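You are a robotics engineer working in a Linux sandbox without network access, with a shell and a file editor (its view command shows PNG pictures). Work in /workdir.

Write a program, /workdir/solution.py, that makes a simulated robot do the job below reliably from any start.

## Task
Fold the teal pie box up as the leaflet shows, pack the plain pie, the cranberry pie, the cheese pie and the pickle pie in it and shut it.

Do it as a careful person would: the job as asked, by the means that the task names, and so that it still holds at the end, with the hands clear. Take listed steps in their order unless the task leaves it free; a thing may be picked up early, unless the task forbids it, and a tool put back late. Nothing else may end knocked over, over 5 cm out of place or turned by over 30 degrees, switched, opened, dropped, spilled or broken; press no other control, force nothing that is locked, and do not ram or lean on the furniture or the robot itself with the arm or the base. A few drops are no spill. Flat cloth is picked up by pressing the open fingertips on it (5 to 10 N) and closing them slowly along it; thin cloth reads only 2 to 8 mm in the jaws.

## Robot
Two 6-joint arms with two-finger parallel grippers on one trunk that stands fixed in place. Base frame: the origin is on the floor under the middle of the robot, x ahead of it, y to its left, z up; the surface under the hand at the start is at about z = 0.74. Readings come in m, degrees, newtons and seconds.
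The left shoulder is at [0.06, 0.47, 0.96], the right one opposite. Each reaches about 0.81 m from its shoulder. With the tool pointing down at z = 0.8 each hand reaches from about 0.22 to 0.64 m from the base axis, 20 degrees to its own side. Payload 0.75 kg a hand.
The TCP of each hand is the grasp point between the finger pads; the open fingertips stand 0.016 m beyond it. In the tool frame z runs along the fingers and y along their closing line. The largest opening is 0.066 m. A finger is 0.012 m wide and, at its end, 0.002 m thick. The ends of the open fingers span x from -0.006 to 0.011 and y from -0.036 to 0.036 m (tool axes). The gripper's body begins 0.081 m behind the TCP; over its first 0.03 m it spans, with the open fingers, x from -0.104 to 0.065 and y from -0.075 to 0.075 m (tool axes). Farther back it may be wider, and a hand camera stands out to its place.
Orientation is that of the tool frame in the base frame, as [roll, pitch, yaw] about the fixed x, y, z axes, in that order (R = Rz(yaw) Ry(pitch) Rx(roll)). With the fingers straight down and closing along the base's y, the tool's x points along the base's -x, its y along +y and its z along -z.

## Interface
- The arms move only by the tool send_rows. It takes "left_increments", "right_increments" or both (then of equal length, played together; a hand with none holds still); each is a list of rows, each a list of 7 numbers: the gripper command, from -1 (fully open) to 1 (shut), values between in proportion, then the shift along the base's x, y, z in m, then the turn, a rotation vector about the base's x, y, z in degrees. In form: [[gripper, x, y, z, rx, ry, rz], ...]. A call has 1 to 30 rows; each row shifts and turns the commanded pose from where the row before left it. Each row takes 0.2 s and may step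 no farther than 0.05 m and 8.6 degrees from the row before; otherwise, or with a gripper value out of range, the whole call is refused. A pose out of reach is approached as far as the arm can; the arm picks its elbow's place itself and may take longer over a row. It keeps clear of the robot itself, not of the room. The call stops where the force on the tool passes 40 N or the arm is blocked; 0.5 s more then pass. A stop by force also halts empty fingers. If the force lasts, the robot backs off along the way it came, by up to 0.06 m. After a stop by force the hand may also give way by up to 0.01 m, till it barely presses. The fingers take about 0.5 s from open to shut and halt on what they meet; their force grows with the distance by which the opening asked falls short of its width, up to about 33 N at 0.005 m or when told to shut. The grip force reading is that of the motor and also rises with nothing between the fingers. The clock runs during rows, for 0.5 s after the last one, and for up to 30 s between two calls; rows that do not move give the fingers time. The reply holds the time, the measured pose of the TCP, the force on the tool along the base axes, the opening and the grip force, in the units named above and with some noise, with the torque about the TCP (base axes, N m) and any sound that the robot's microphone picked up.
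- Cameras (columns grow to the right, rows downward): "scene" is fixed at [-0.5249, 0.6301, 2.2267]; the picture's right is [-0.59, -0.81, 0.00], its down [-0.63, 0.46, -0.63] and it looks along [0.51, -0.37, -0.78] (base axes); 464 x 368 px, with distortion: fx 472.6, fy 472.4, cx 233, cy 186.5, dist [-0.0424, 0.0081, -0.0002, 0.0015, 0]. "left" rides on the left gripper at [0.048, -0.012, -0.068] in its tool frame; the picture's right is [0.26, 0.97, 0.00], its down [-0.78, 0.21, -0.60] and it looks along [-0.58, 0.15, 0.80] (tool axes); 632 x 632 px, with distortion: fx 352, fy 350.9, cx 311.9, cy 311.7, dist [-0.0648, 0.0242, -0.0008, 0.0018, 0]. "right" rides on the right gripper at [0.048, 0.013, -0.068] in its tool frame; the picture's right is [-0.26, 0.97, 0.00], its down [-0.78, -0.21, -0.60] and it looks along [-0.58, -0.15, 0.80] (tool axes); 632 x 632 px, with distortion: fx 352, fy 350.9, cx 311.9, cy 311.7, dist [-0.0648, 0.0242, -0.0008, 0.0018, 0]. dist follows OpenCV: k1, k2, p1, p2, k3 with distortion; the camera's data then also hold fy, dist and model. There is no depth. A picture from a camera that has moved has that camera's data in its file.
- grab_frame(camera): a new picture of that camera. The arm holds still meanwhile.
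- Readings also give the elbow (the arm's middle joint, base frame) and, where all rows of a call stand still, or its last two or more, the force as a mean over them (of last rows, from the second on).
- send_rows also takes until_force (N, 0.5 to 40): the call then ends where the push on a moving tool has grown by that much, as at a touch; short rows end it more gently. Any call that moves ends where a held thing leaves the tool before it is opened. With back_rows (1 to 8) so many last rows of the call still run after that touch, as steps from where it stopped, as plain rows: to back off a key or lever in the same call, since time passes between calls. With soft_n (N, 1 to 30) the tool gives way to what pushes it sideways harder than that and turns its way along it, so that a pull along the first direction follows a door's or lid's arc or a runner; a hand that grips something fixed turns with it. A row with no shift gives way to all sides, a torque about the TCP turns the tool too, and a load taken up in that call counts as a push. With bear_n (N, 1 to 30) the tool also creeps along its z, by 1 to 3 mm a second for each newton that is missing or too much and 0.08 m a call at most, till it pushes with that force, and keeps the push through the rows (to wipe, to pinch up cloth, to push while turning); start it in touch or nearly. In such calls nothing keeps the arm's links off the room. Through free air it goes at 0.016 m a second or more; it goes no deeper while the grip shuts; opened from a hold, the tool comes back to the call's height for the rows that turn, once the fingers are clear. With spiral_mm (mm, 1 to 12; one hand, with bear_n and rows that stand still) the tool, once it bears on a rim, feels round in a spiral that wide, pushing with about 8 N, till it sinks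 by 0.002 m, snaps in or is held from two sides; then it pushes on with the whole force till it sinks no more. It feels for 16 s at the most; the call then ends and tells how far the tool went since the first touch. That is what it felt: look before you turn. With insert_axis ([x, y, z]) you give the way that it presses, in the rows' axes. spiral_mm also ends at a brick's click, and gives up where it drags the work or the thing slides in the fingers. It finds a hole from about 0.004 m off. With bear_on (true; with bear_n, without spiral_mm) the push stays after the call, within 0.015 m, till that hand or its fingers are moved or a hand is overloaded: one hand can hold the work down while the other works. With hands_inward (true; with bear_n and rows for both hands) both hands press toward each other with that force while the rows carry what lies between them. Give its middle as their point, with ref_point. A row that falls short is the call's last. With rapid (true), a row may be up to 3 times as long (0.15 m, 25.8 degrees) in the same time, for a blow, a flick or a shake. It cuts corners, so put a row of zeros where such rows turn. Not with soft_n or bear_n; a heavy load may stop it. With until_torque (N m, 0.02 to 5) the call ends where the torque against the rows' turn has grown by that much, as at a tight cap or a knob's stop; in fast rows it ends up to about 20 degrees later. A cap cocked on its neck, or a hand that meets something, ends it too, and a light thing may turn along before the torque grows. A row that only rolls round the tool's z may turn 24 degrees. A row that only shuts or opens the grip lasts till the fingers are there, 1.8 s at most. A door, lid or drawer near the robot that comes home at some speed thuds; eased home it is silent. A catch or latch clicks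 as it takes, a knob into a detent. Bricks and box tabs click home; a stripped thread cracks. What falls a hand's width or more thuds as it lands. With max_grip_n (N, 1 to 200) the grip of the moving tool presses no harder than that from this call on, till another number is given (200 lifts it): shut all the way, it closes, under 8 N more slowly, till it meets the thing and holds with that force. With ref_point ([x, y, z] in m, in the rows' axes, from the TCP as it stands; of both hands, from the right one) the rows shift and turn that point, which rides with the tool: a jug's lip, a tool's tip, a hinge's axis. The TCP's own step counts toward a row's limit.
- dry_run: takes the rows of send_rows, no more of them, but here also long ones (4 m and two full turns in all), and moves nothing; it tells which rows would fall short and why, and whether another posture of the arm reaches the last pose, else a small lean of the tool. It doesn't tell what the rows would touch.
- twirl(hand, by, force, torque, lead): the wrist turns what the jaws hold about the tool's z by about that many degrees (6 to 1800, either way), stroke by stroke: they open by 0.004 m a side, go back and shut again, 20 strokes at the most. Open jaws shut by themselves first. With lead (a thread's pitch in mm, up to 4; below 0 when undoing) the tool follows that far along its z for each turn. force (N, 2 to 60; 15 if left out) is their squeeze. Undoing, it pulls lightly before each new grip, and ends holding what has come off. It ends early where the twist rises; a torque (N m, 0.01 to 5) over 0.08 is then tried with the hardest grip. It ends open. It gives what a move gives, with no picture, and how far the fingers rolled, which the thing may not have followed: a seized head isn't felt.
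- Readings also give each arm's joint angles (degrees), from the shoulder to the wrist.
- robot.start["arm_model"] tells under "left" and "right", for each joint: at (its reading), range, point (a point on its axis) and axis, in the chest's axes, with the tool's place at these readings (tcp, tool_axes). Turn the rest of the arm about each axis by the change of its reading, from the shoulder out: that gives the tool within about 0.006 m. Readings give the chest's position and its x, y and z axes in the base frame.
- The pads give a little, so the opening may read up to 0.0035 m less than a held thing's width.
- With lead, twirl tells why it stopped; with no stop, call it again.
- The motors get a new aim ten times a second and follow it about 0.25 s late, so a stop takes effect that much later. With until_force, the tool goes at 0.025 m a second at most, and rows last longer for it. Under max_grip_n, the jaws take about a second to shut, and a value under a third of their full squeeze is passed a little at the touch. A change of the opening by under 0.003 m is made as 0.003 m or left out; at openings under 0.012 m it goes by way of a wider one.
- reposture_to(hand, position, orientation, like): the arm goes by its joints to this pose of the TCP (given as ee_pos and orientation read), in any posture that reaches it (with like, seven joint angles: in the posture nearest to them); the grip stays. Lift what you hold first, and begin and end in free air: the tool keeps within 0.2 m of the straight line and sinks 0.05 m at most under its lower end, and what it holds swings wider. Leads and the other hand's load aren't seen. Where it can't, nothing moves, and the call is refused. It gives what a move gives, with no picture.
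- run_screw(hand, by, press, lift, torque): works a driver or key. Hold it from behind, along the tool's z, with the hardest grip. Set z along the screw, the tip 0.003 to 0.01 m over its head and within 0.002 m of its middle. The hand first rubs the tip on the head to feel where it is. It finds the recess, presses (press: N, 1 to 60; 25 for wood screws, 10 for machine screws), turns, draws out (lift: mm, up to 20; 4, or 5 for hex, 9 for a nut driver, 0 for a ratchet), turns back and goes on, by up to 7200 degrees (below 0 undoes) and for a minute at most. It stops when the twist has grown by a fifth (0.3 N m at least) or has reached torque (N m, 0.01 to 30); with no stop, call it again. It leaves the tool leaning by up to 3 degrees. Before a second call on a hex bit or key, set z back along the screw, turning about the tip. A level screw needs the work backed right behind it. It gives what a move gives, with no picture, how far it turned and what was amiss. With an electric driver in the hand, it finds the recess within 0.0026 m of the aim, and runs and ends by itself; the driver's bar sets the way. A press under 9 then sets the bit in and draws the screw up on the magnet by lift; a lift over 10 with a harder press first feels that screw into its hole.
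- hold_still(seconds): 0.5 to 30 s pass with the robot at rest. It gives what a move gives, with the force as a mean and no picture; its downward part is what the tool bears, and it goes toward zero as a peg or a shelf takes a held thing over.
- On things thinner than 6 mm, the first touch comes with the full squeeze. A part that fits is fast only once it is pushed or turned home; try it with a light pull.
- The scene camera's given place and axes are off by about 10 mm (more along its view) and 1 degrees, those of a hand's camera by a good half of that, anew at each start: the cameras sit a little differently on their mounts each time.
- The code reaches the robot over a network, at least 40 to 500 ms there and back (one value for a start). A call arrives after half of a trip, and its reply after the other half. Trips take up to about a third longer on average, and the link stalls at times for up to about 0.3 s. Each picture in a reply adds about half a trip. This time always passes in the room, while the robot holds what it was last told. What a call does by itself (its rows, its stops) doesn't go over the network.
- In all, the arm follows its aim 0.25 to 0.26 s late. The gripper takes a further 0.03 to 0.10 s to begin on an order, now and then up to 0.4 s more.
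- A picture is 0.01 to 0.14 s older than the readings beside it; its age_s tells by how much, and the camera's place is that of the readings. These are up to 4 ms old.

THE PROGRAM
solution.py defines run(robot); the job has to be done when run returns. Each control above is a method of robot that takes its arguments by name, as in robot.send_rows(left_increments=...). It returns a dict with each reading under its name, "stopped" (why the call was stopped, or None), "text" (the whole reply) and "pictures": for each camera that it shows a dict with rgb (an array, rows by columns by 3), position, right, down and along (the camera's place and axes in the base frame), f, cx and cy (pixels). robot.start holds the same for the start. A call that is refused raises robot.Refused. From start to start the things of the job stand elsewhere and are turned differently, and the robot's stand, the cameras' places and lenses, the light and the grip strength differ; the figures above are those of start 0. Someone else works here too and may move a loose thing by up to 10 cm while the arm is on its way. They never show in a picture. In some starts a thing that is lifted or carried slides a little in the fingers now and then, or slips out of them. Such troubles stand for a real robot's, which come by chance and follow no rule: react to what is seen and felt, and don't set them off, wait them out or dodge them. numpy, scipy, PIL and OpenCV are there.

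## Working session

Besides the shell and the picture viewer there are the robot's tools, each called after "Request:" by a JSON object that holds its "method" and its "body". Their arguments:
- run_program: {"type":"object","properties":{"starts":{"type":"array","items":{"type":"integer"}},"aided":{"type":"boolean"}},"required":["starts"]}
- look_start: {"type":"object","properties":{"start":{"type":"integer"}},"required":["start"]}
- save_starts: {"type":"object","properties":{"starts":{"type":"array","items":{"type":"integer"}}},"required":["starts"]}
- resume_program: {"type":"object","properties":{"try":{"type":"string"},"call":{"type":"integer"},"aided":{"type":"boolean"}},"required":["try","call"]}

Start 0 reads:
clock: 0.0
left_ee_pos: [0.2873, 0.0191, 1.0568]
left_orientation: [179.2, -0.5, 179.7]
left_force: [0.0, -0.7, 0.3]
left_moment: [-0.02, -0.01, 0.01]
left_grip_width: 0.066
left_finger_force: 0.1
left_joint angles: [63.2, 34.9, 0.0, 38.8, 0.1, 107.3, 62.9]
left_elbow: [0.1589, 0.2731, 1.172]
right_ee_pos: [0.3894, -0.3729, 0.9963]
right_orientation: [-179.6, -0.7, -179.9]
right_force: [0.0, -0.2, 0.1]
right_moment: [-0.01, -0.01, -0.02]
right_grip_width: 0.066
right_finger_force: 0.1
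right_joint angles: [16.5, -1.2, 0.0, 103.7, -0.1, 78.3, 16.4]
right_elbow: [0.1109, -0.4551, 1.2611]
chest position: [-0.0001, -0.0001, 0.96]
chest axes: [[1.0, 0.0, 0.0], [0.0, 1.0, 0.0], [0.0, 0.0, 1.0]]
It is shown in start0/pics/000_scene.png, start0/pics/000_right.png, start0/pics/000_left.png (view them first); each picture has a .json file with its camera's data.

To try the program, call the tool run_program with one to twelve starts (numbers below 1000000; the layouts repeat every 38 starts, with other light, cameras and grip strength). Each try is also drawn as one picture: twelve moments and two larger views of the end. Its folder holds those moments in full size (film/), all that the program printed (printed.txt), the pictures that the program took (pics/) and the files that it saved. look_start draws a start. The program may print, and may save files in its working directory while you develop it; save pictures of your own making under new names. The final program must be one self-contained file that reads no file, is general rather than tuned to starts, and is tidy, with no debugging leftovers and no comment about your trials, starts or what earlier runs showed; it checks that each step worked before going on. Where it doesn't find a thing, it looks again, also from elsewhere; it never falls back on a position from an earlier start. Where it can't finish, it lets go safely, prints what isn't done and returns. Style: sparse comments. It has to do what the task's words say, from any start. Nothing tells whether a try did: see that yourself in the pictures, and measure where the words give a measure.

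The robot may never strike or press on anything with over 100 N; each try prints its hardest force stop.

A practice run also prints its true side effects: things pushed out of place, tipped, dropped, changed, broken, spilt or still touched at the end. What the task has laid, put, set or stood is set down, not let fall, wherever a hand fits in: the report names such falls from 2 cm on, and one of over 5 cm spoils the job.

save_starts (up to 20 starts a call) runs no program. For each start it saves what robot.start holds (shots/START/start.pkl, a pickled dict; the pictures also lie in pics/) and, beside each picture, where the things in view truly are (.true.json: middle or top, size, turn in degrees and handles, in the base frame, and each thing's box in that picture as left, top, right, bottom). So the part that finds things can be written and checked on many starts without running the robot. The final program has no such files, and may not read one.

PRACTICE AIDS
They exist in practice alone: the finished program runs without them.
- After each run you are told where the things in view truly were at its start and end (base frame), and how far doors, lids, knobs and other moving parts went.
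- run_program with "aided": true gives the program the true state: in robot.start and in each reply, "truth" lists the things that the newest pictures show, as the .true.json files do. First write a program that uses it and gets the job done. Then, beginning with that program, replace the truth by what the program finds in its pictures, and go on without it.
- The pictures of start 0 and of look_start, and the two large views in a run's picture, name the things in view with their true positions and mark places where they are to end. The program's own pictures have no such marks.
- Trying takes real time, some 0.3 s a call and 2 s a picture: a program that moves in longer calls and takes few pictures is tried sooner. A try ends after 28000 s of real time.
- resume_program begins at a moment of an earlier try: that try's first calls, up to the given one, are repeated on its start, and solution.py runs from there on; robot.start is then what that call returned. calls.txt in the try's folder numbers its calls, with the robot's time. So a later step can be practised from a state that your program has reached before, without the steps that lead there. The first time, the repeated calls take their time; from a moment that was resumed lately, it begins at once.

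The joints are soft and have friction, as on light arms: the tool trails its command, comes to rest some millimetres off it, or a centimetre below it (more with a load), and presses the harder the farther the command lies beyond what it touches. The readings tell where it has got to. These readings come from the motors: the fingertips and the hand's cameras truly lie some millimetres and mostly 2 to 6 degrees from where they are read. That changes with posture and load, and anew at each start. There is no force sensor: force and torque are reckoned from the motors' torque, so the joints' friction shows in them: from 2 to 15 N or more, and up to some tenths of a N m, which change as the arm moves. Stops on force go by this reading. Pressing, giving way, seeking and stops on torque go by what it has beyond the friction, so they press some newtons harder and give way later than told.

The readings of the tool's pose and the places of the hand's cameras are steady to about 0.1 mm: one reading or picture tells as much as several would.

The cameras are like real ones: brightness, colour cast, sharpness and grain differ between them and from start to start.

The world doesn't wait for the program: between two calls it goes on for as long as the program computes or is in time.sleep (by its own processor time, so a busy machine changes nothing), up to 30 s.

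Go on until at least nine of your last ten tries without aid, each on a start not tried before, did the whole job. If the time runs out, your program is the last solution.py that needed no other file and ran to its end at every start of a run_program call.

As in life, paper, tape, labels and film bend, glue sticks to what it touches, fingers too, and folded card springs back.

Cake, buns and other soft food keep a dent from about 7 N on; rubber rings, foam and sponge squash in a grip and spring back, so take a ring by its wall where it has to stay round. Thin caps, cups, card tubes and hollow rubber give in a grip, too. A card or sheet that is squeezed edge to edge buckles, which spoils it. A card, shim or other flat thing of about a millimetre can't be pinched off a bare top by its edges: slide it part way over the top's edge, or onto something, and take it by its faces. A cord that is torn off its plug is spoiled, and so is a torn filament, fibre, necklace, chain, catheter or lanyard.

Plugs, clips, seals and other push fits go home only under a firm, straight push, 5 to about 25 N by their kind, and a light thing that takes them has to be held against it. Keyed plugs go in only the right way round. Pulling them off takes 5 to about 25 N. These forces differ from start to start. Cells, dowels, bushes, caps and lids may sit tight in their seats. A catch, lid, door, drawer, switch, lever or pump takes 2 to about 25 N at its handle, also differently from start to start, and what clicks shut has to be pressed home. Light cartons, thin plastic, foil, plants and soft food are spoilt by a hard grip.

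```bash
cd /workdir; ls -laR . | head -50; cat start0/pics/*.json; nproc; free -g; python3 -V
```

```text
.:
total 16
drwxr-xr-x  4 agent agent 4096 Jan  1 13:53 .
drwxr-xr-x 22 root  root  4096 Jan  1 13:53 ..
drwxr-xr-x  2 agent agent 4096 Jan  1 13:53 pics
drwxr-xr-x  3 agent agent 4096 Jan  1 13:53 start0

./pics:
total 8
drwxr-xr-x 2 agent agent 4096 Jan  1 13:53 .
drwxr-xr-x 4 agent agent 4096 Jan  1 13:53 ..

./start0:
total 12
drwxr-xr-x 3 agent agent 4096 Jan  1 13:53 .
drwxr-xr-x 4 agent agent 4096 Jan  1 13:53 ..
drwxr-xr-x 2 agent agent 4096 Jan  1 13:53 pics

./start0/pics:
total 1288
drwxr-xr-x 2 agent agent   4096 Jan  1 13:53 .
drwxr-xr-x 3 agent agent   4096 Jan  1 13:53 ..
-rw-r--r-- 1 agent agent    275 Jan  1  1970 000_left.json
-rw-r--r-- 1 agent agent 473560 Jan  1  1970 000_left.png
-rw-r--r-- 1 agent agent    278 Jan  1  1970 000_right.json
-rw-r--r-- 1 agent agent 546910 Jan  1  1970 000_right.png
-rw-r--r-- 1 agent agent    279 Jan  1  1970 000_scene.json
-rw-r--r-- 1 agent agent 270765 Jan  1  1970 000_scene.png
{"position": [0.242, 0.0065, 1.1247], "right": [-0.2524, 0.9675, 0.0163], "down": [0.7817, 0.194, 0.5927], "along": [0.5702, 0.1623, -0.8052], "f": 352.0, "cx": 311.9, "cy": 311.7, "fy": 350.9, "dist": [-0.0648, 0.0242, -0.0008, 0.0018, 0], "model": "radial", "age_s": 0.128}{"position": [0.3433, -0.3602, 1.064], "right": [0.2515, 0.9678, -0.0093], "down": [0.7844, -0.1982, 0.5877], "along": [0.5669, -0.1551, -0.809], "f": 352.0, "cx": 311.9, "cy": 311.7, "fy": 350.9, "dist": [-0.0648, 0.0242, -0.0008, 0.0018, 0], "model": "radial", "age_s": 0.129}{"position": [-0.5249, 0.6301, 2.2267], "right": [-0.5863, -0.8101, 0.0], "down": [-0.6312, 0.4568, -0.6268], "along": [0.5078, -0.3675, -0.7792], "f": 472.6, "cx": 233.0, "cy": 186.5, "fy": 472.4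, "dist": [-0.0424, 0.0081, -0.0002, 0.0015, 0], "model": "radial", "age_s": 0.127}2
               total        used        free      shared  buff/cache   available
Mem:               3           0           3           0           0           3
Swap:              0           0           0
Python 3.13.15
```

View /workdir/start0/pics/000_scene.png

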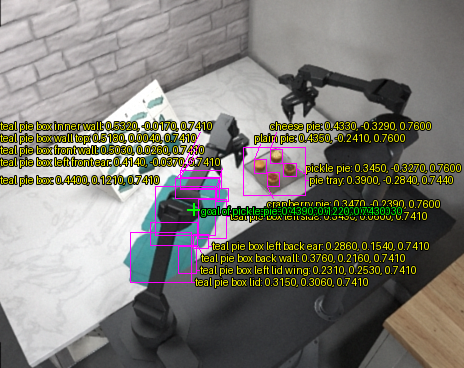

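View /workdir/start0/pics/000_left.png

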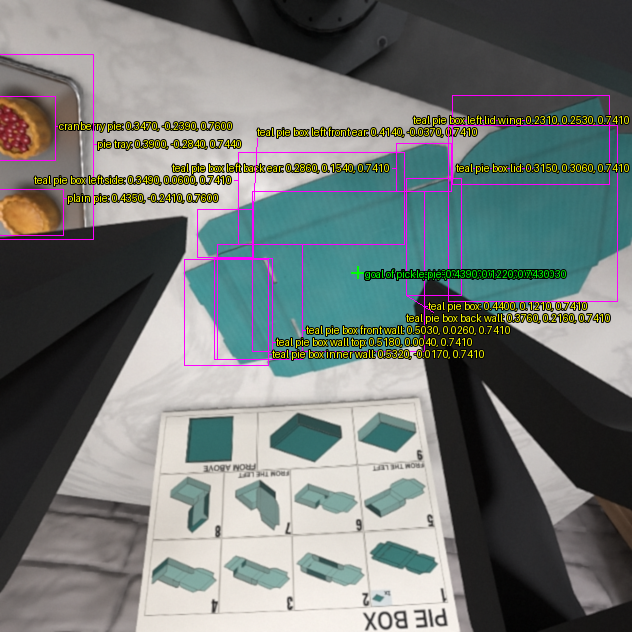

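View /workdir/start0/pics/000_right.png

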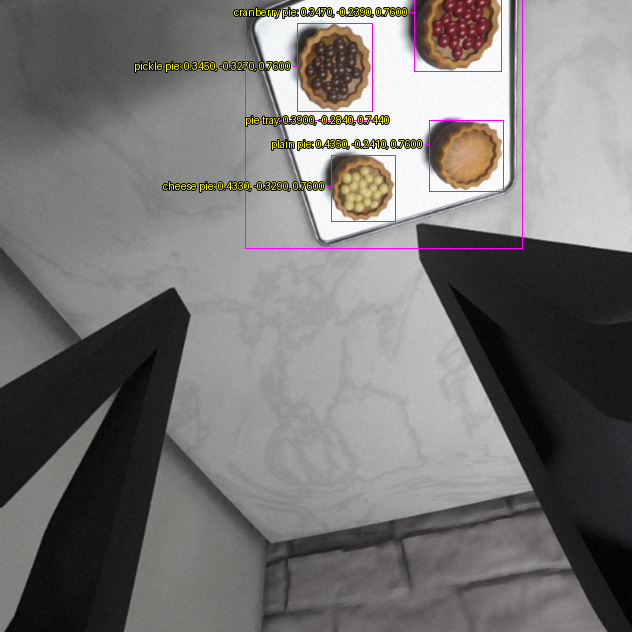

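Request:
{"method": "save_starts", "body": {"starts": [0,1,2,3,4,5,6,7,8,9,10,11,12,13,14,15,16,17,18,19]}}

```text
shots/0: start.pkl, pics/000_scene.true.json, pics/000_right.true.json, pics/000_left.true.json
shots/1: start.pkl, pics/000_scene.true.json, pics/000_right.true.json, pics/000_left.true.json
shots/2: start.pkl, pics/000_scene.true.json, pics/000_right.true.json, pics/000_left.true.json
shots/3: start.pkl, pics/000_scene.true.json, pics/000_right.true.json, pics/000_left.true.json
shots/4: start.pkl, pics/000_scene.true.json, pics/000_right.true.json, pics/000_left.true.json
shots/5: start.pkl, pics/000_scene.true.json, pics/000_right.true.json, pics/000_left.true.json
shots/6: start.pkl, pics/000_scene.true.json, pics/000_right.true.json, pics/000_left.true.json
shots/7: start.pkl, pics/000_scene.true.json, pics/000_right.true.json, pics/000_left.true.json
shots/8: start.pkl, pics/000_scene.true.json, pics/000_right.true.json, pics/000_left.true.json
shots/9: start.pkl, pics/000_scene.true.json, pics/000_right.true.json, pics/000_left.true.json
shots/10: start.pkl, pics/000_scene.true.json, pics/000_right.true.json, pics/000_left.true.json
shots/11: start.pkl, pics/000_scene.true.json, pics/000_right.true.json, pics/000_left.true.json
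shots/12: start.pkl, pics/000_scene.true.json, pics/000_right.true.json, pics/000_left.true.json
shots/13: start.pkl, pics/000_scene.true.json, pics/000_right.true.json, pics/000_left.true.json
shots/14: start.pkl, pics/000_scene.true.json, pics/000_right.true.json, pics/000_left.true.json
shots/15: start.pkl, pics/000_scene.true.json, pics/000_right.true.json, pics/000_left.true.json
shots/16: start.pkl, pics/000_scene.true.json, pics/000_right.true.json, pics/000_left.true.json
shots/17: start.pkl, pics/000_scene.true.json, pics/000_right.true.json, pics/000_left.true.json
shots/18: start.pkl, pics/000_scene.true.json, pics/000_right.true.json, pics/000_left.true.json
shots/19: start.pkl, pics/000_scene.true.json, pics/000_right.true.json, pics/000_left.true.json
```

Request:
{"method": "look_start", "body": {"start": 1}}

```text
clock: 0.0
left_ee_pos: [0.3451, 0.0722, 1.036]
left_orientation: [179.2, -0.6, 179.7]
left_force: [0.2, -0.4, -0.2]
left_moment: [0.04, 0.03, -0.03]
left_grip_width: 0.066
left_finger_force: 0.1
left_joint angles: [54.4, 28.5, 0.0, 53.7, 0.0, 98.8, 54.0]
left_elbow: [0.174, 0.311, 1.195]
right_ee_pos: [0.3913, -0.2824, 1.0089]
right_orientation: [-179.6, -0.7, -179.9]
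right_force: [0.1, 0.0, 0.4]
right_moment: [-0.06, 0.01, -0.02]
right_grip_width: 0.066
right_finger_force: 0.1
right_joint angles: [29.5, 5.3, 0.0, 93.2, 0.0, 82.3, 29.3]
right_elbow: [0.1361, -0.4271, 1.2529]
chest position: [-0.0003, -0.0, 0.9599]
chest axes: [[1.0, -0.0002, 0.0], [0.0002, 1.0, 0.0], [0.0, 0.0, 1.0]]
pictures: runs/002_start1/pics/000_scene.png, runs/002_start1/pics/000_right.png, runs/002_start1/pics/000_left.png
```

```bash
cd /workdir; ls shots/0 shots/0/pics; cat shots/0/pics/000_scene.true.json; echo; cat shots/0/pics/000_left.true.json; echo; python3 -c "
import pickle
d=pickle.load(open('shots/0/start.pkl','rb'))
for k,v in d.items():
    if k!='pictures': print(k,':',v)
print({k:{a:(b.shape if a=='rgb' else b) for a,b in v.items()} for k,v in d['pictures'].items()})
"; pip list 2>/dev/null
```

```text
shots/0:
pics
start.pkl

shots/0/pics:
000_left.json
000_left.png
000_left.true.json
000_right.json
000_right.png
000_right.true.json
000_scene.json
000_scene.png
000_scene.true.json
{"time_s": 0.0, "things": [{"name": "teal pie box", "centre": [0.44, 0.121, 0.741], "size": [0.173, 0.183, 0.003], "yaw": 34.0, "tilt": 0, "foot_top_z": [0.74, 0.743], "box": [155, 186, 215, 235]}, {"name": "plain pie", "centre": [0.435, -0.241, 0.76], "size": [0.051, 0.051, 0.032], "yaw": 179.0, "tilt": 0, "foot_top_z": [0.744, 0.776], "box": [254, 159, 266, 173]}, {"name": "teal pie box inside", "top": [0.439, 0.122, 0.743], "size": [0.146, 0.146], "yaw": 34.0}, {"name": "cranberry pie", "centre": [0.347, -0.239, 0.76], "size": [0.051, 0.051, 0.032], "yaw": -141.0, "tilt": 0, "foot_top_z": [0.744, 0.776], "box": [267, 172, 279, 186]}, {"name": "cheese pie", "centre": [0.433, -0.329, 0.76], "size": [0.051, 0.051, 0.032], "yaw": -101.0, "tilt": 0, "foot_top_z": [0.744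, 0.776], "box": [270, 149, 282, 163]}, {"name": "pickle pie", "centre": [0.345, -0.327, 0.76], "size": [0.051, 0.051, 0.032], "yaw": -61.0, "tilt": 0, "foot_top_z": [0.744, 0.776], "box": [283, 163, 296, 176]}, {"name": "pie tray", "centre": [0.39, -0.284, 0.744], "size": [0.19, 0.19, 0.008], "yaw": 179.0, "tilt": 0, "foot_top_z": [0.74, 0.748], "box": [243, 147, 305, 195]}, {"name": "teal pie box left side", "centre": [0.349, 0.06, 0.741], "moves": "turns", "axis": [-0.56, 0.83, 0.0], "pivot": [0.368, 0.072, 0.741], "now": 0.0, "shut_open": [90.0, 0.0], "box": [198, 199, 226, 238]}, {"name": "teal pie box left back ear", "centre": [0.286, 0.154, 0.741], "handles": [[0.283, 0.175, 0.741]], "moves": "turns", "axis": [0.83, 0.56, 0.0], "pivot": [0.299, 0.133, 0.741], "now": 0.0, "shut_open": [90.0, 0.0], "box": [193, 234, 208, 248]}, {"name": "teal pie box left front ear", "centre": [0.414, -0.037, 0.741], "handles": [[0.434, -0.05, 0.741]], "moves": "turns", "axis": [-0.83, -0.56, 0.0], "pivot": [0.398, -0.014, 0.741], "now": -0.0, "shut_open": [90.0, 0.0], "box": [216, 188, 228, 201]}, {"name": "teal pie box back wall", "centre": [0.376, 0.216, 0.741], "moves": "turns", "axis": [0.83, 0.56, 0.0], "pivot": [0.389, 0.197, 0.741], "now": -0.0, "shut_open": [90.0, 0.0], "box": [150, 222, 197, 245]}, {"name": "teal pie box front wall", "centre": [0.503, 0.026, 0.741], "moves": "turns", "axis": [-0.83, -0.56, 0.0], "pivot": [0.491, 0.045, 0.741], "now": -0.0, "shut_open": [90.0, 0.0], "box": [175, 178, 219, 198]}, {"name": "teal pie box wall top", "centre": [0.518, 0.004, 0.741], "moves": "turns", "axis": [-0.83, -0.56, 0.0], "pivot": [0.516, 0.007, 0.741], "now": -0.0, "shut_open": [90.0, 0.0], "box": [180, 177, 219, 189]}, {"name": "teal pie box left lid wing", "centre": [0.231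, 0.253, 0.741], "handles": [[0.216, 0.255, 0.741]], "moves": "turns", "axis": [-0.56, 0.83, 0.0], "pivot": [0.247, 0.26, 0.741], "now": 0.0, "shut_open": [90.0, 0.0], "box": [178, 246, 196, 273]}, {"name": "teal pie box inner wall", "centre": [0.532, -0.017, 0.741], "handles": [[0.54, -0.028, 0.741]], "moves": "turns", "axis": [-0.83, -0.56, 0.0], "pivot": [0.52, 0.002, 0.741], "now": 0.0, "shut_open": [90.0, 0.0], "box": [180, 170, 221, 188]}, {"name": "teal pie box lid", "centre": [0.315, 0.306, 0.741], "moves": "turns", "axis": [0.83, 0.56, 0.0], "pivot": [0.364, 0.234, 0.741], "now": -0.0, "shut_open": [90.0, 0.0], "box": [130, 232, 191, 282]}]}
{"time_s": 0.0, "things": [{"name": "teal pie box", "centre": [0.44, 0.121, 0.741], "size": [0.173, 0.183, 0.003], "yaw": 34.0, "tilt": 0, "foot_top_z": [0.74, 0.743], "box": [252, 191, 424, 351]}, {"name": "plain pie", "centre": [0.435, -0.241, 0.76], "size": [0.051, 0.051, 0.032], "yaw": 179.0, "tilt": 0, "foot_top_z": [0.744, 0.776], "box": [-3, 189, 63, 235]}, {"name": "teal pie box inside", "top": [0.439, 0.122, 0.743], "size": [0.146, 0.146], "yaw": 34.0}, {"name": "cranberry pie", "centre": [0.347, -0.239, 0.76], "size": [0.051, 0.051, 0.032], "yaw": -141.0, "tilt": 0, "foot_top_z": [0.744, 0.776], "box": [-11, 96, 55, 160]}, {"name": "cheese pie", "centre": [0.433, -0.329, 0.76], "size": [0.051, 0.051, 0.032], "yaw": -101.0, "tilt": 0, "foot_top_z": [0.744, 0.776]}, {"name": "pickle pie", "centre": [0.345, -0.327, 0.76], "size": [0.051, 0.051, 0.032], "yaw": -61.0, "tilt": 0, "foot_top_z": [0.744, 0.776]}, {"name": "pie tray", "centre": [0.39, -0.284, 0.744], "size": [0.19, 0.19, 0.008], "yaw": 179.0, "tilt": 0, "foot_top_z": [0.74, 0.748], "box": [-12, 54, 93, 239]}, {"name": "teal pie box left side", "centre": [0.349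, 0.06, 0.741], "moves": "turns", "axis": [-0.56, 0.83, 0.0], "pivot": [0.368, 0.072, 0.741], "now": 0.0, "shut_open": [90.0, 0.0], "box": [238, 152, 404, 244]}, {"name": "teal pie box left back ear", "centre": [0.286, 0.154, 0.741], "handles": [[0.283, 0.175, 0.741]], "moves": "turns", "axis": [0.83, 0.56, 0.0], "pivot": [0.299, 0.133, 0.741], "now": 0.0, "shut_open": [90.0, 0.0], "box": [396, 143, 451, 191]}, {"name": "teal pie box left front ear", "centre": [0.414, -0.037, 0.741], "handles": [[0.434, -0.05, 0.741]], "moves": "turns", "axis": [-0.83, -0.56, 0.0], "pivot": [0.398, -0.014, 0.741], "now": -0.0, "shut_open": [90.0, 0.0], "box": [197, 209, 253, 257]}, {"name": "teal pie box back wall", "centre": [0.376, 0.216, 0.741], "moves": "turns", "axis": [0.83, 0.56, 0.0], "pivot": [0.389, 0.197, 0.741], "now": -0.0, "shut_open": [90.0, 0.0], "box": [406, 178, 461, 295]}, {"name": "teal pie box front wall", "centre": [0.503, 0.026, 0.741], "moves": "turns", "axis": [-0.83, -0.56, 0.0], "pivot": [0.491, 0.045, 0.741], "now": -0.0, "shut_open": [90.0, 0.0], "box": [217, 244, 302, 359]}, {"name": "teal pie box wall top", "centre": [0.518, 0.004, 0.741], "moves": "turns", "axis": [-0.83, -0.56, 0.0], "pivot": [0.516, 0.007, 0.741], "now": -0.0, "shut_open": [90.0, 0.0], "box": [214, 258, 272, 359]}, {"name": "teal pie box left lid wing", "centre": [0.231, 0.253, 0.741], "handles": [[0.216, 0.255, 0.741]], "moves": "turns", "axis": [-0.56, 0.83, 0.0], "pivot": [0.247, 0.26, 0.741], "now": 0.0, "shut_open": [90.0, 0.0], "box": [452, 95, 609, 184]}, {"name": "teal pie box inner wall", "centre": [0.532, -0.017, 0.741], "handles": [[0.54, -0.028, 0.741]], "moves": "turns", "axis": [-0.83, -0.56, 0.0], "pivot": [0.52, 0.002, 0.741], "now": 0.0, "shut_open": [90.0, 0.0], "box":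 [184, 259, 268, 365]}, {"name": "teal pie box lid", "centre": [0.315, 0.306, 0.741], "moves": "turns", "axis": [0.83, 0.56, 0.0], "pivot": [0.364, 0.234, 0.741], "now": -0.0, "shut_open": [90.0, 0.0], "box": [448, 125, 617, 301]}]}
stopped : None
text : clock: 0.0
left_ee_pos: [0.2873, 0.0191, 1.0568]
left_orientation: [179.2, -0.5, 179.7]
left_force: [0.0, -0.7, 0.3]
left_moment: [-0.02, -0.01, 0.01]
left_grip_width: 0.066
left_finger_force: 0.1
left_joint angles: [63.2, 34.9, 0.0, 38.8, 0.1, 107.3, 62.9]
left_elbow: [0.1589, 0.2731, 1.172]
right_ee_pos: [0.3894, -0.3729, 0.9963]
right_orientation: [-179.6, -0.7, -179.9]
right_force: [0.0, -0.2, 0.1]
right_moment: [-0.01, -0.01, -0.02]
right_grip_width: 0.066
right_finger_force: 0.1
right_joint angles: [16.5, -1.2, 0.0, 103.7, -0.1, 78.3, 16.4]
right_elbow: [0.1109, -0.4551, 1.2611]
chest position: [-0.0001, -0.0001, 0.96]
chest axes: [[1.0, 0.0, 0.0], [0.0, 1.0, 0.0], [0.0, 0.0, 1.0]]
clock : 0.0
left_ee_pos : [0.2873, 0.0191, 1.0568]
left_orientation : [179.2, -0.5, 179.7]
left_force : [0.0, -0.7, 0.3]
left_moment : [-0.02, -0.01, 0.01]
left_grip_width : 0.066
left_finger_force : 0.1
left_joint angles : [63.2, 34.9, 0.0, 38.8, 0.1, 107.3, 62.9]
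left_elbow : [0.1589, 0.2731, 1.172]
right_ee_pos : [0.3894, -0.3729, 0.9963]
right_orientation : [-179.6, -0.7, -179.9]
right_force : [0.0, -0.2, 0.1]
right_moment : [-0.01, -0.01, -0.02]
right_grip_width : 0.066
right_finger_force : 0.1
right_joint angles : [16.5, -1.2, 0.0, 103.7, -0.1, 78.3, 16.4]
right_elbow : [0.1109, -0.4551, 1.2611]
chest position : [-0.0001, -0.0001, 0.96]
chest axes : [[1.0, 0.0, 0.0], [0.0, 1.0, 0.0], [0.0, 0.0, 1.0]]
arm_model : {'left': {'at': [63.23, 34.87, 0.0, 38.8, 0.1, 107.28, 62.87], 'range': [[-175.0, 175.0], [-104.0, 70.0], [0.0, 0.0], [2.0, 178.0], [-175.0, 175.0], [-105.0, 126.0], [-175.0, 175.0]], 'point': [[0.06, 0.47, -0.048], [0.06, 0.47, 0.0], [0.06, 0.47, 0.0], [0.1593, 0.2733, 0.2121], [0.2457, 0.1019, 0.2684], [0.289, 0.0162, 0.2965], [0.288, 0.0177, 0.1918]], 'axis': [[0.0, 0.0, -1.0], [0.8928, 0.4505, 0.0], [0.0, 0.0, 0.0], [0.8928, 0.4505, 0.0], [-0.4323, 0.8567, -0.2813], [0.893, 0.45, -0.0017], [0.0089, -0.0139, 0.9999]], 'slides': [False, False, False, False, False, False, False], 'tcp': [0.2873, 0.019, 0.0968], 'tool_axes': [[-1.0, 0.0059, 0.0081], [0.006, 0.9999, 0.0138], [-0.0081, 0.0139, -0.9999]]}, 'right': {'at': [16.5, -1.18, 0.0, 103.71, -0.15, 78.29, 16.35], 'range': [[-175.0, 175.0], [-104.0, 70.0], [0.0, 0.0], [2.0, 178.0], [-175.0, 175.0], [-105.0, 126.0], [-175.0, 175.0]], 'point': [[0.06, -0.47, -0.0481], [0.06, -0.47, 0.0], [0.06, -0.47, 0.0], [0.1112, -0.4548, 0.3012], [0.2984, -0.3994, 0.2578], [0.392, -0.3717, 0.236], [0.3906, -0.3724, 0.1313]], 'axis': [[0.0, 0.0, 1.0], [-0.284, 0.9588, 0.0], [0.0, 0.0, 0.0], [-0.284, 0.9588, 0.0], [0.936, 0.2772, -0.2171], [-0.2845, 0.9587, -0.0025], [-0.0131, -0.0065, -0.9999]], 'slides': [False, False, False, False, False, False, False], 'tcp': [0.3894, -0.373, 0.0363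], 'tool_axes': [[-0.9999, -0.0022, 0.0123], [-0.0023, 1.0, -0.0065], [-0.0123, -0.0065, -0.9999]]}}
{'scene': {'position': array([-0.5249,  0.6301,  2.2267]), 'right': array([-0.5863, -0.8101,  0.    ]), 'down': array([-0.6312,  0.4568, -0.6268]), 'along': array([ 0.5078, -0.3675, -0.7792]), 'f': 472.6, 'cx': 233.0, 'cy': 186.5, 'fy': 472.4, 'dist': array([-0.0424,  0.0081, -0.0002,  0.0015,  0.    ]), 'model': 'radial', 'age_s': 0.127, 'rgb': (368, 464, 3)}, 'right': {'position': array([ 0.3433, -0.3602,  1.064 ]), 'right': array([ 0.2515,  0.9678, -0.0093]), 'down': array([ 0.7844, -0.1982,  0.5877]), 'along': array([ 0.5669, -0.1551, -0.809 ]), 'f': 352.0, 'cx': 311.9, 'cy': 311.7, 'fy': 350.9, 'dist': array([-0.0648,  0.0242, -0.0008,  0.0018,  0.    ]), 'model': 'radial', 'age_s': 0.129, 'rgb': (632, 632, 3)}, 'left': {'position': array([0.242 , 0.0065, 1.1247]), 'right': array([-0.2524,  0.9675,  0.0163]), 'down': array([0.7817, 0.194 , 0.5927]), 'along': array([ 0.5702,  0.1623, -0.8052]), 'f': 352.0, 'cx': 311.9, 'cy': 311.7, 'fy': 350.9, 'dist': array([-0.0648,  0.0242, -0.0008,  0.0018,  0.    ]), 'model': 'radial', 'age_s': 0.128, 'rgb': (632, 632, 3)}}
```

View /workdir/runs/002_start1/pics/000_left.png

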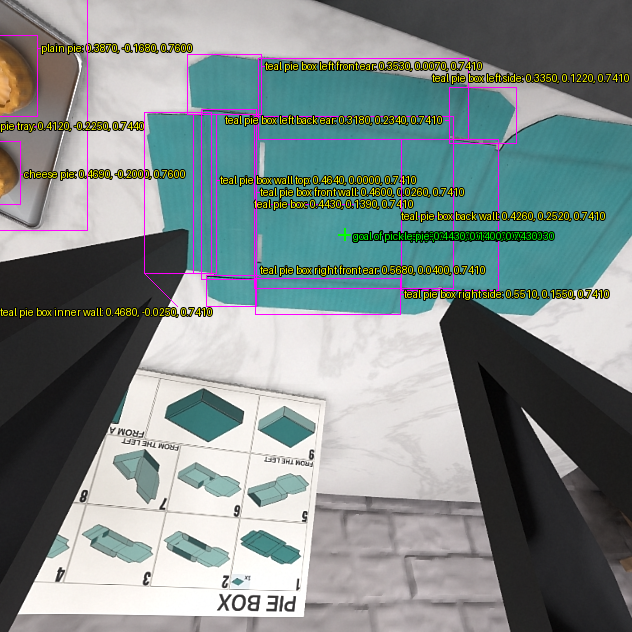

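```bash
cd /workdir; mkdir -p dev view; cat > dev/overview.py <<'E'
import cv2, json, numpy as np, sys
for cam in ['left','scene','right']:
    ims=[]
    for s in range(20):
        im=cv2.imread(f'shots/{s}/pics/000_{cam}.png')
        im=cv2.resize(im,(400,int(400*im.shape[0]/im.shape[1])),interpolation=cv2.INTER_AREA)
        cv2.putText(im,str(s),(5,25),0,1,(0,0,255),2)
        ims.append(im)
    cv2.imwrite(f'view/ov_{cam}.png',np.vstack([np.hstack(ims[i*5:i*5+5]) for i in range(4)]))
for s in range(20):
    T={}
    for cam in ['left','scene','right']:
        for t in json.load(open(f'shots/{s}/pics/000_{cam}.true.json'))['things']: T[t['name']]=t
    b=T['teal pie box']; tr=T.get('pie tray',{})
    print(s,b['centre'],b['size'],b['yaw'],T['teal pie box inside']['size'],'tray',tr.get('centre'),tr.get('size'),tr.get('yaw'),T['plain pie']['size'],[n for n in T if 'teal' not in n])
E
python3 dev/overview.py
```

```text
0 [0.44, 0.121, 0.741] [0.173, 0.183, 0.003] 34.0 [0.146, 0.146] tray [0.39, -0.284, 0.744] [0.19, 0.19, 0.008] 179.0 [0.051, 0.051, 0.032] ['plain pie', 'cranberry pie', 'cheese pie', 'pickle pie', 'pie tray']
1 [0.443, 0.139, 0.741] [0.173, 0.183, 0.003] 9.0 [0.146, 0.146] tray [0.412, -0.225, 0.744] [0.19, 0.19, 0.008] -111.0 [0.051, 0.051, 0.032] ['plain pie', 'cranberry pie', 'cheese pie', 'pickle pie', 'pie tray']
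2 [0.469, 0.039, 0.741] [0.173, 0.183, 0.003] 8.0 [0.146, 0.146] tray [0.388, -0.266, 0.744] [0.19, 0.19, 0.008] 157.0 [0.051, 0.051, 0.032] ['plain pie', 'cranberry pie', 'cheese pie', 'pickle pie', 'pie tray']
3 [0.469, 0.091, 0.741] [0.173, 0.183, 0.003] -16.0 [0.146, 0.146] tray [0.47, -0.351, 0.744] [0.19, 0.19, 0.008] -48.0 [0.051, 0.051, 0.032] ['plain pie', 'cranberry pie', 'cheese pie', 'pickle pie', 'pie tray']
4 [0.39, 0.18, 0.741] [0.173, 0.183, 0.003] -23.0 [0.146, 0.146] tray [0.446, -0.207, 0.744] [0.19, 0.19, 0.008] -125.0 [0.051, 0.051, 0.032] ['plain pie', 'cranberry pie', 'cheese pie', 'pickle pie', 'pie tray']
5 [0.388, 0.124, 0.741] [0.173, 0.183, 0.003] -15.0 [0.146, 0.146] tray [0.426, -0.291, 0.744] [0.19, 0.19, 0.008] 65.0 [0.051, 0.051, 0.032] ['plain pie', 'cranberry pie', 'cheese pie', 'pickle pie', 'pie tray']
6 [0.478, 0.069, 0.741] [0.173, 0.183, 0.003] -24.0 [0.146, 0.146] tray [0.502, -0.293, 0.744] [0.19, 0.19, 0.008] -122.0 [0.051, 0.051, 0.032] ['plain pie', 'cranberry pie', 'cheese pie', 'pickle pie', 'pie tray']
7 [0.349, 0.091, 0.741] [0.173, 0.183, 0.003] -19.0 [0.146, 0.146] tray [0.35, -0.292, 0.744] [0.19, 0.19, 0.008] 152.0 [0.051, 0.051, 0.032] ['plain pie', 'cranberry pie', 'cheese pie', 'pickle pie', 'pie tray']
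8 [0.273, 0.069, 0.741] [0.173, 0.183, 0.003] 31.0 [0.146, 0.146] tray [0.321, -0.339, 0.744] [0.19, 0.19, 0.008] 171.0 [0.051, 0.051, 0.032] ['plain pie', 'cranberry pie', 'cheese pie', 'pickle pie', 'pie tray']
9 [0.398, 0.137, 0.741] [0.173, 0.183, 0.003] 20.0 [0.146, 0.146] tray [0.437, -0.227, 0.744] [0.19, 0.19, 0.008] 102.0 [0.051, 0.051, 0.032] ['plain pie', 'cranberry pie', 'cheese pie', 'pickle pie', 'pie tray']
10 [0.394, 0.15, 0.741] [0.173, 0.183, 0.003] 37.0 [0.146, 0.146] tray [0.364, -0.284, 0.744] [0.19, 0.19, 0.008] -13.0 [0.051, 0.051, 0.032] ['plain pie', 'cranberry pie', 'cheese pie', 'pickle pie', 'pie tray']
11 [0.319, 0.141, 0.741] [0.173, 0.183, 0.003] 11.0 [0.146, 0.146] tray [0.339, -0.207, 0.744] [0.19, 0.19, 0.008] 144.0 [0.051, 0.051, 0.032] ['plain pie', 'cranberry pie', 'cheese pie', 'pie tray']
12 [0.431, 0.066, 0.741] [0.173, 0.183, 0.003] 9.0 [0.146, 0.146] tray [0.383, -0.299, 0.744] [0.19, 0.19, 0.008] -92.0 [0.051, 0.051, 0.032] ['plain pie', 'cranberry pie', 'cheese pie', 'pickle pie', 'pie tray']
13 [0.326, 0.171, 0.741] [0.173, 0.183, 0.003] -14.0 [0.146, 0.146] tray [0.442, -0.197, 0.744] [0.19, 0.19, 0.008] 119.0 [0.051, 0.051, 0.032] ['plain pie', 'cranberry pie', 'cheese pie', 'pickle pie', 'pie tray']
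14 [0.433, 0.189, 0.741] [0.173, 0.183, 0.003] 14.0 [0.146, 0.146] tray [0.415, -0.203, 0.744] [0.19, 0.19, 0.008] 91.0 [0.051, 0.051, 0.032] ['plain pie', 'cranberry pie', 'cheese pie', 'pickle pie', 'pie tray']
15 [0.429, 0.093, 0.741] [0.173, 0.183, 0.003] -25.0 [0.146, 0.146] tray [0.315, -0.245, 0.744] [0.19, 0.19, 0.008] -173.0 [0.051, 0.051, 0.032] ['plain pie', 'cranberry pie', 'cheese pie', 'pickle pie', 'pie tray']
16 [0.362, 0.138, 0.741] [0.173, 0.183, 0.003] -20.0 [0.146, 0.146] tray [0.281, -0.202, 0.744] [0.19, 0.19, 0.008] -8.0 [0.051, 0.051, 0.032] ['plain pie', 'cranberry pie', 'cheese pie', 'pickle pie', 'pie tray']
17 [0.479, 0.143, 0.741] [0.173, 0.183, 0.003] 9.0 [0.146, 0.146] tray [0.37, -0.19, 0.744] [0.19, 0.19, 0.008] 137.0 [0.051, 0.051, 0.032] ['plain pie', 'cranberry pie', 'cheese pie', 'pickle pie', 'pie tray']
18 [0.41, 0.076, 0.741] [0.173, 0.183, 0.003] -2.0 [0.146, 0.146] tray [0.484, -0.227, 0.744] [0.19, 0.19, 0.008] 26.0 [0.051, 0.051, 0.032] ['plain pie', 'cranberry pie', 'cheese pie', 'pickle pie', 'pie tray']
19 [0.414, 0.127, 0.741] [0.173, 0.183, 0.003] 4.0 [0.146, 0.146] tray [0.351, -0.254, 0.744] [0.19, 0.19, 0.008] -18.0 [0.051, 0.051, 0.032] ['plain pie', 'cranberry pie', 'cheese pie', 'pickle pie', 'pie tray']
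```

Request:
{"method": "save_starts", "body": {"starts": [20,21,22,23,24,25,26,27,28,29,30,31,32,33,34,35,36,37]}}

```text
shots/20: start.pkl, pics/000_scene.true.json, pics/000_right.true.json, pics/000_left.true.json
shots/21: start.pkl, pics/000_scene.true.json, pics/000_right.true.json, pics/000_left.true.json
shots/22: start.pkl, pics/000_scene.true.json, pics/000_right.true.json, pics/000_left.true.json
shots/23: start.pkl, pics/000_scene.true.json, pics/000_right.true.json, pics/000_left.true.json
shots/24: start.pkl, pics/000_scene.true.json, pics/000_right.true.json, pics/000_left.true.json
shots/25: start.pkl, pics/000_scene.true.json, pics/000_right.true.json, pics/000_left.true.json
shots/26: start.pkl, pics/000_scene.true.json, pics/000_right.true.json, pics/000_left.true.json
shots/27: start.pkl, pics/000_scene.true.json, pics/000_right.true.json, pics/000_left.true.json
shots/28: start.pkl, pics/000_scene.true.json, pics/000_right.true.json, pics/000_left.true.json
shots/29: start.pkl, pics/000_scene.true.json, pics/000_right.true.json, pics/000_left.true.json
shots/30: start.pkl, pics/000_scene.true.json, pics/000_right.true.json, pics/000_left.true.json
shots/31: start.pkl, pics/000_scene.true.json, pics/000_right.true.json, pics/000_left.true.json
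shots/32: start.pkl, pics/000_scene.true.json, pics/000_right.true.json, pics/000_left.true.json
shots/33: start.pkl, pics/000_scene.true.json, pics/000_right.true.json, pics/000_left.true.json
shots/34: start.pkl, pics/000_scene.true.json, pics/000_right.true.json, pics/000_left.true.json
shots/35: start.pkl, pics/000_scene.true.json, pics/000_right.true.json, pics/000_left.true.json
shots/36: start.pkl, pics/000_scene.true.json, pics/000_right.true.json, pics/000_left.true.json
shots/37: start.pkl, pics/000_scene.true.json, pics/000_right.true.json, pics/000_left.true.json
```

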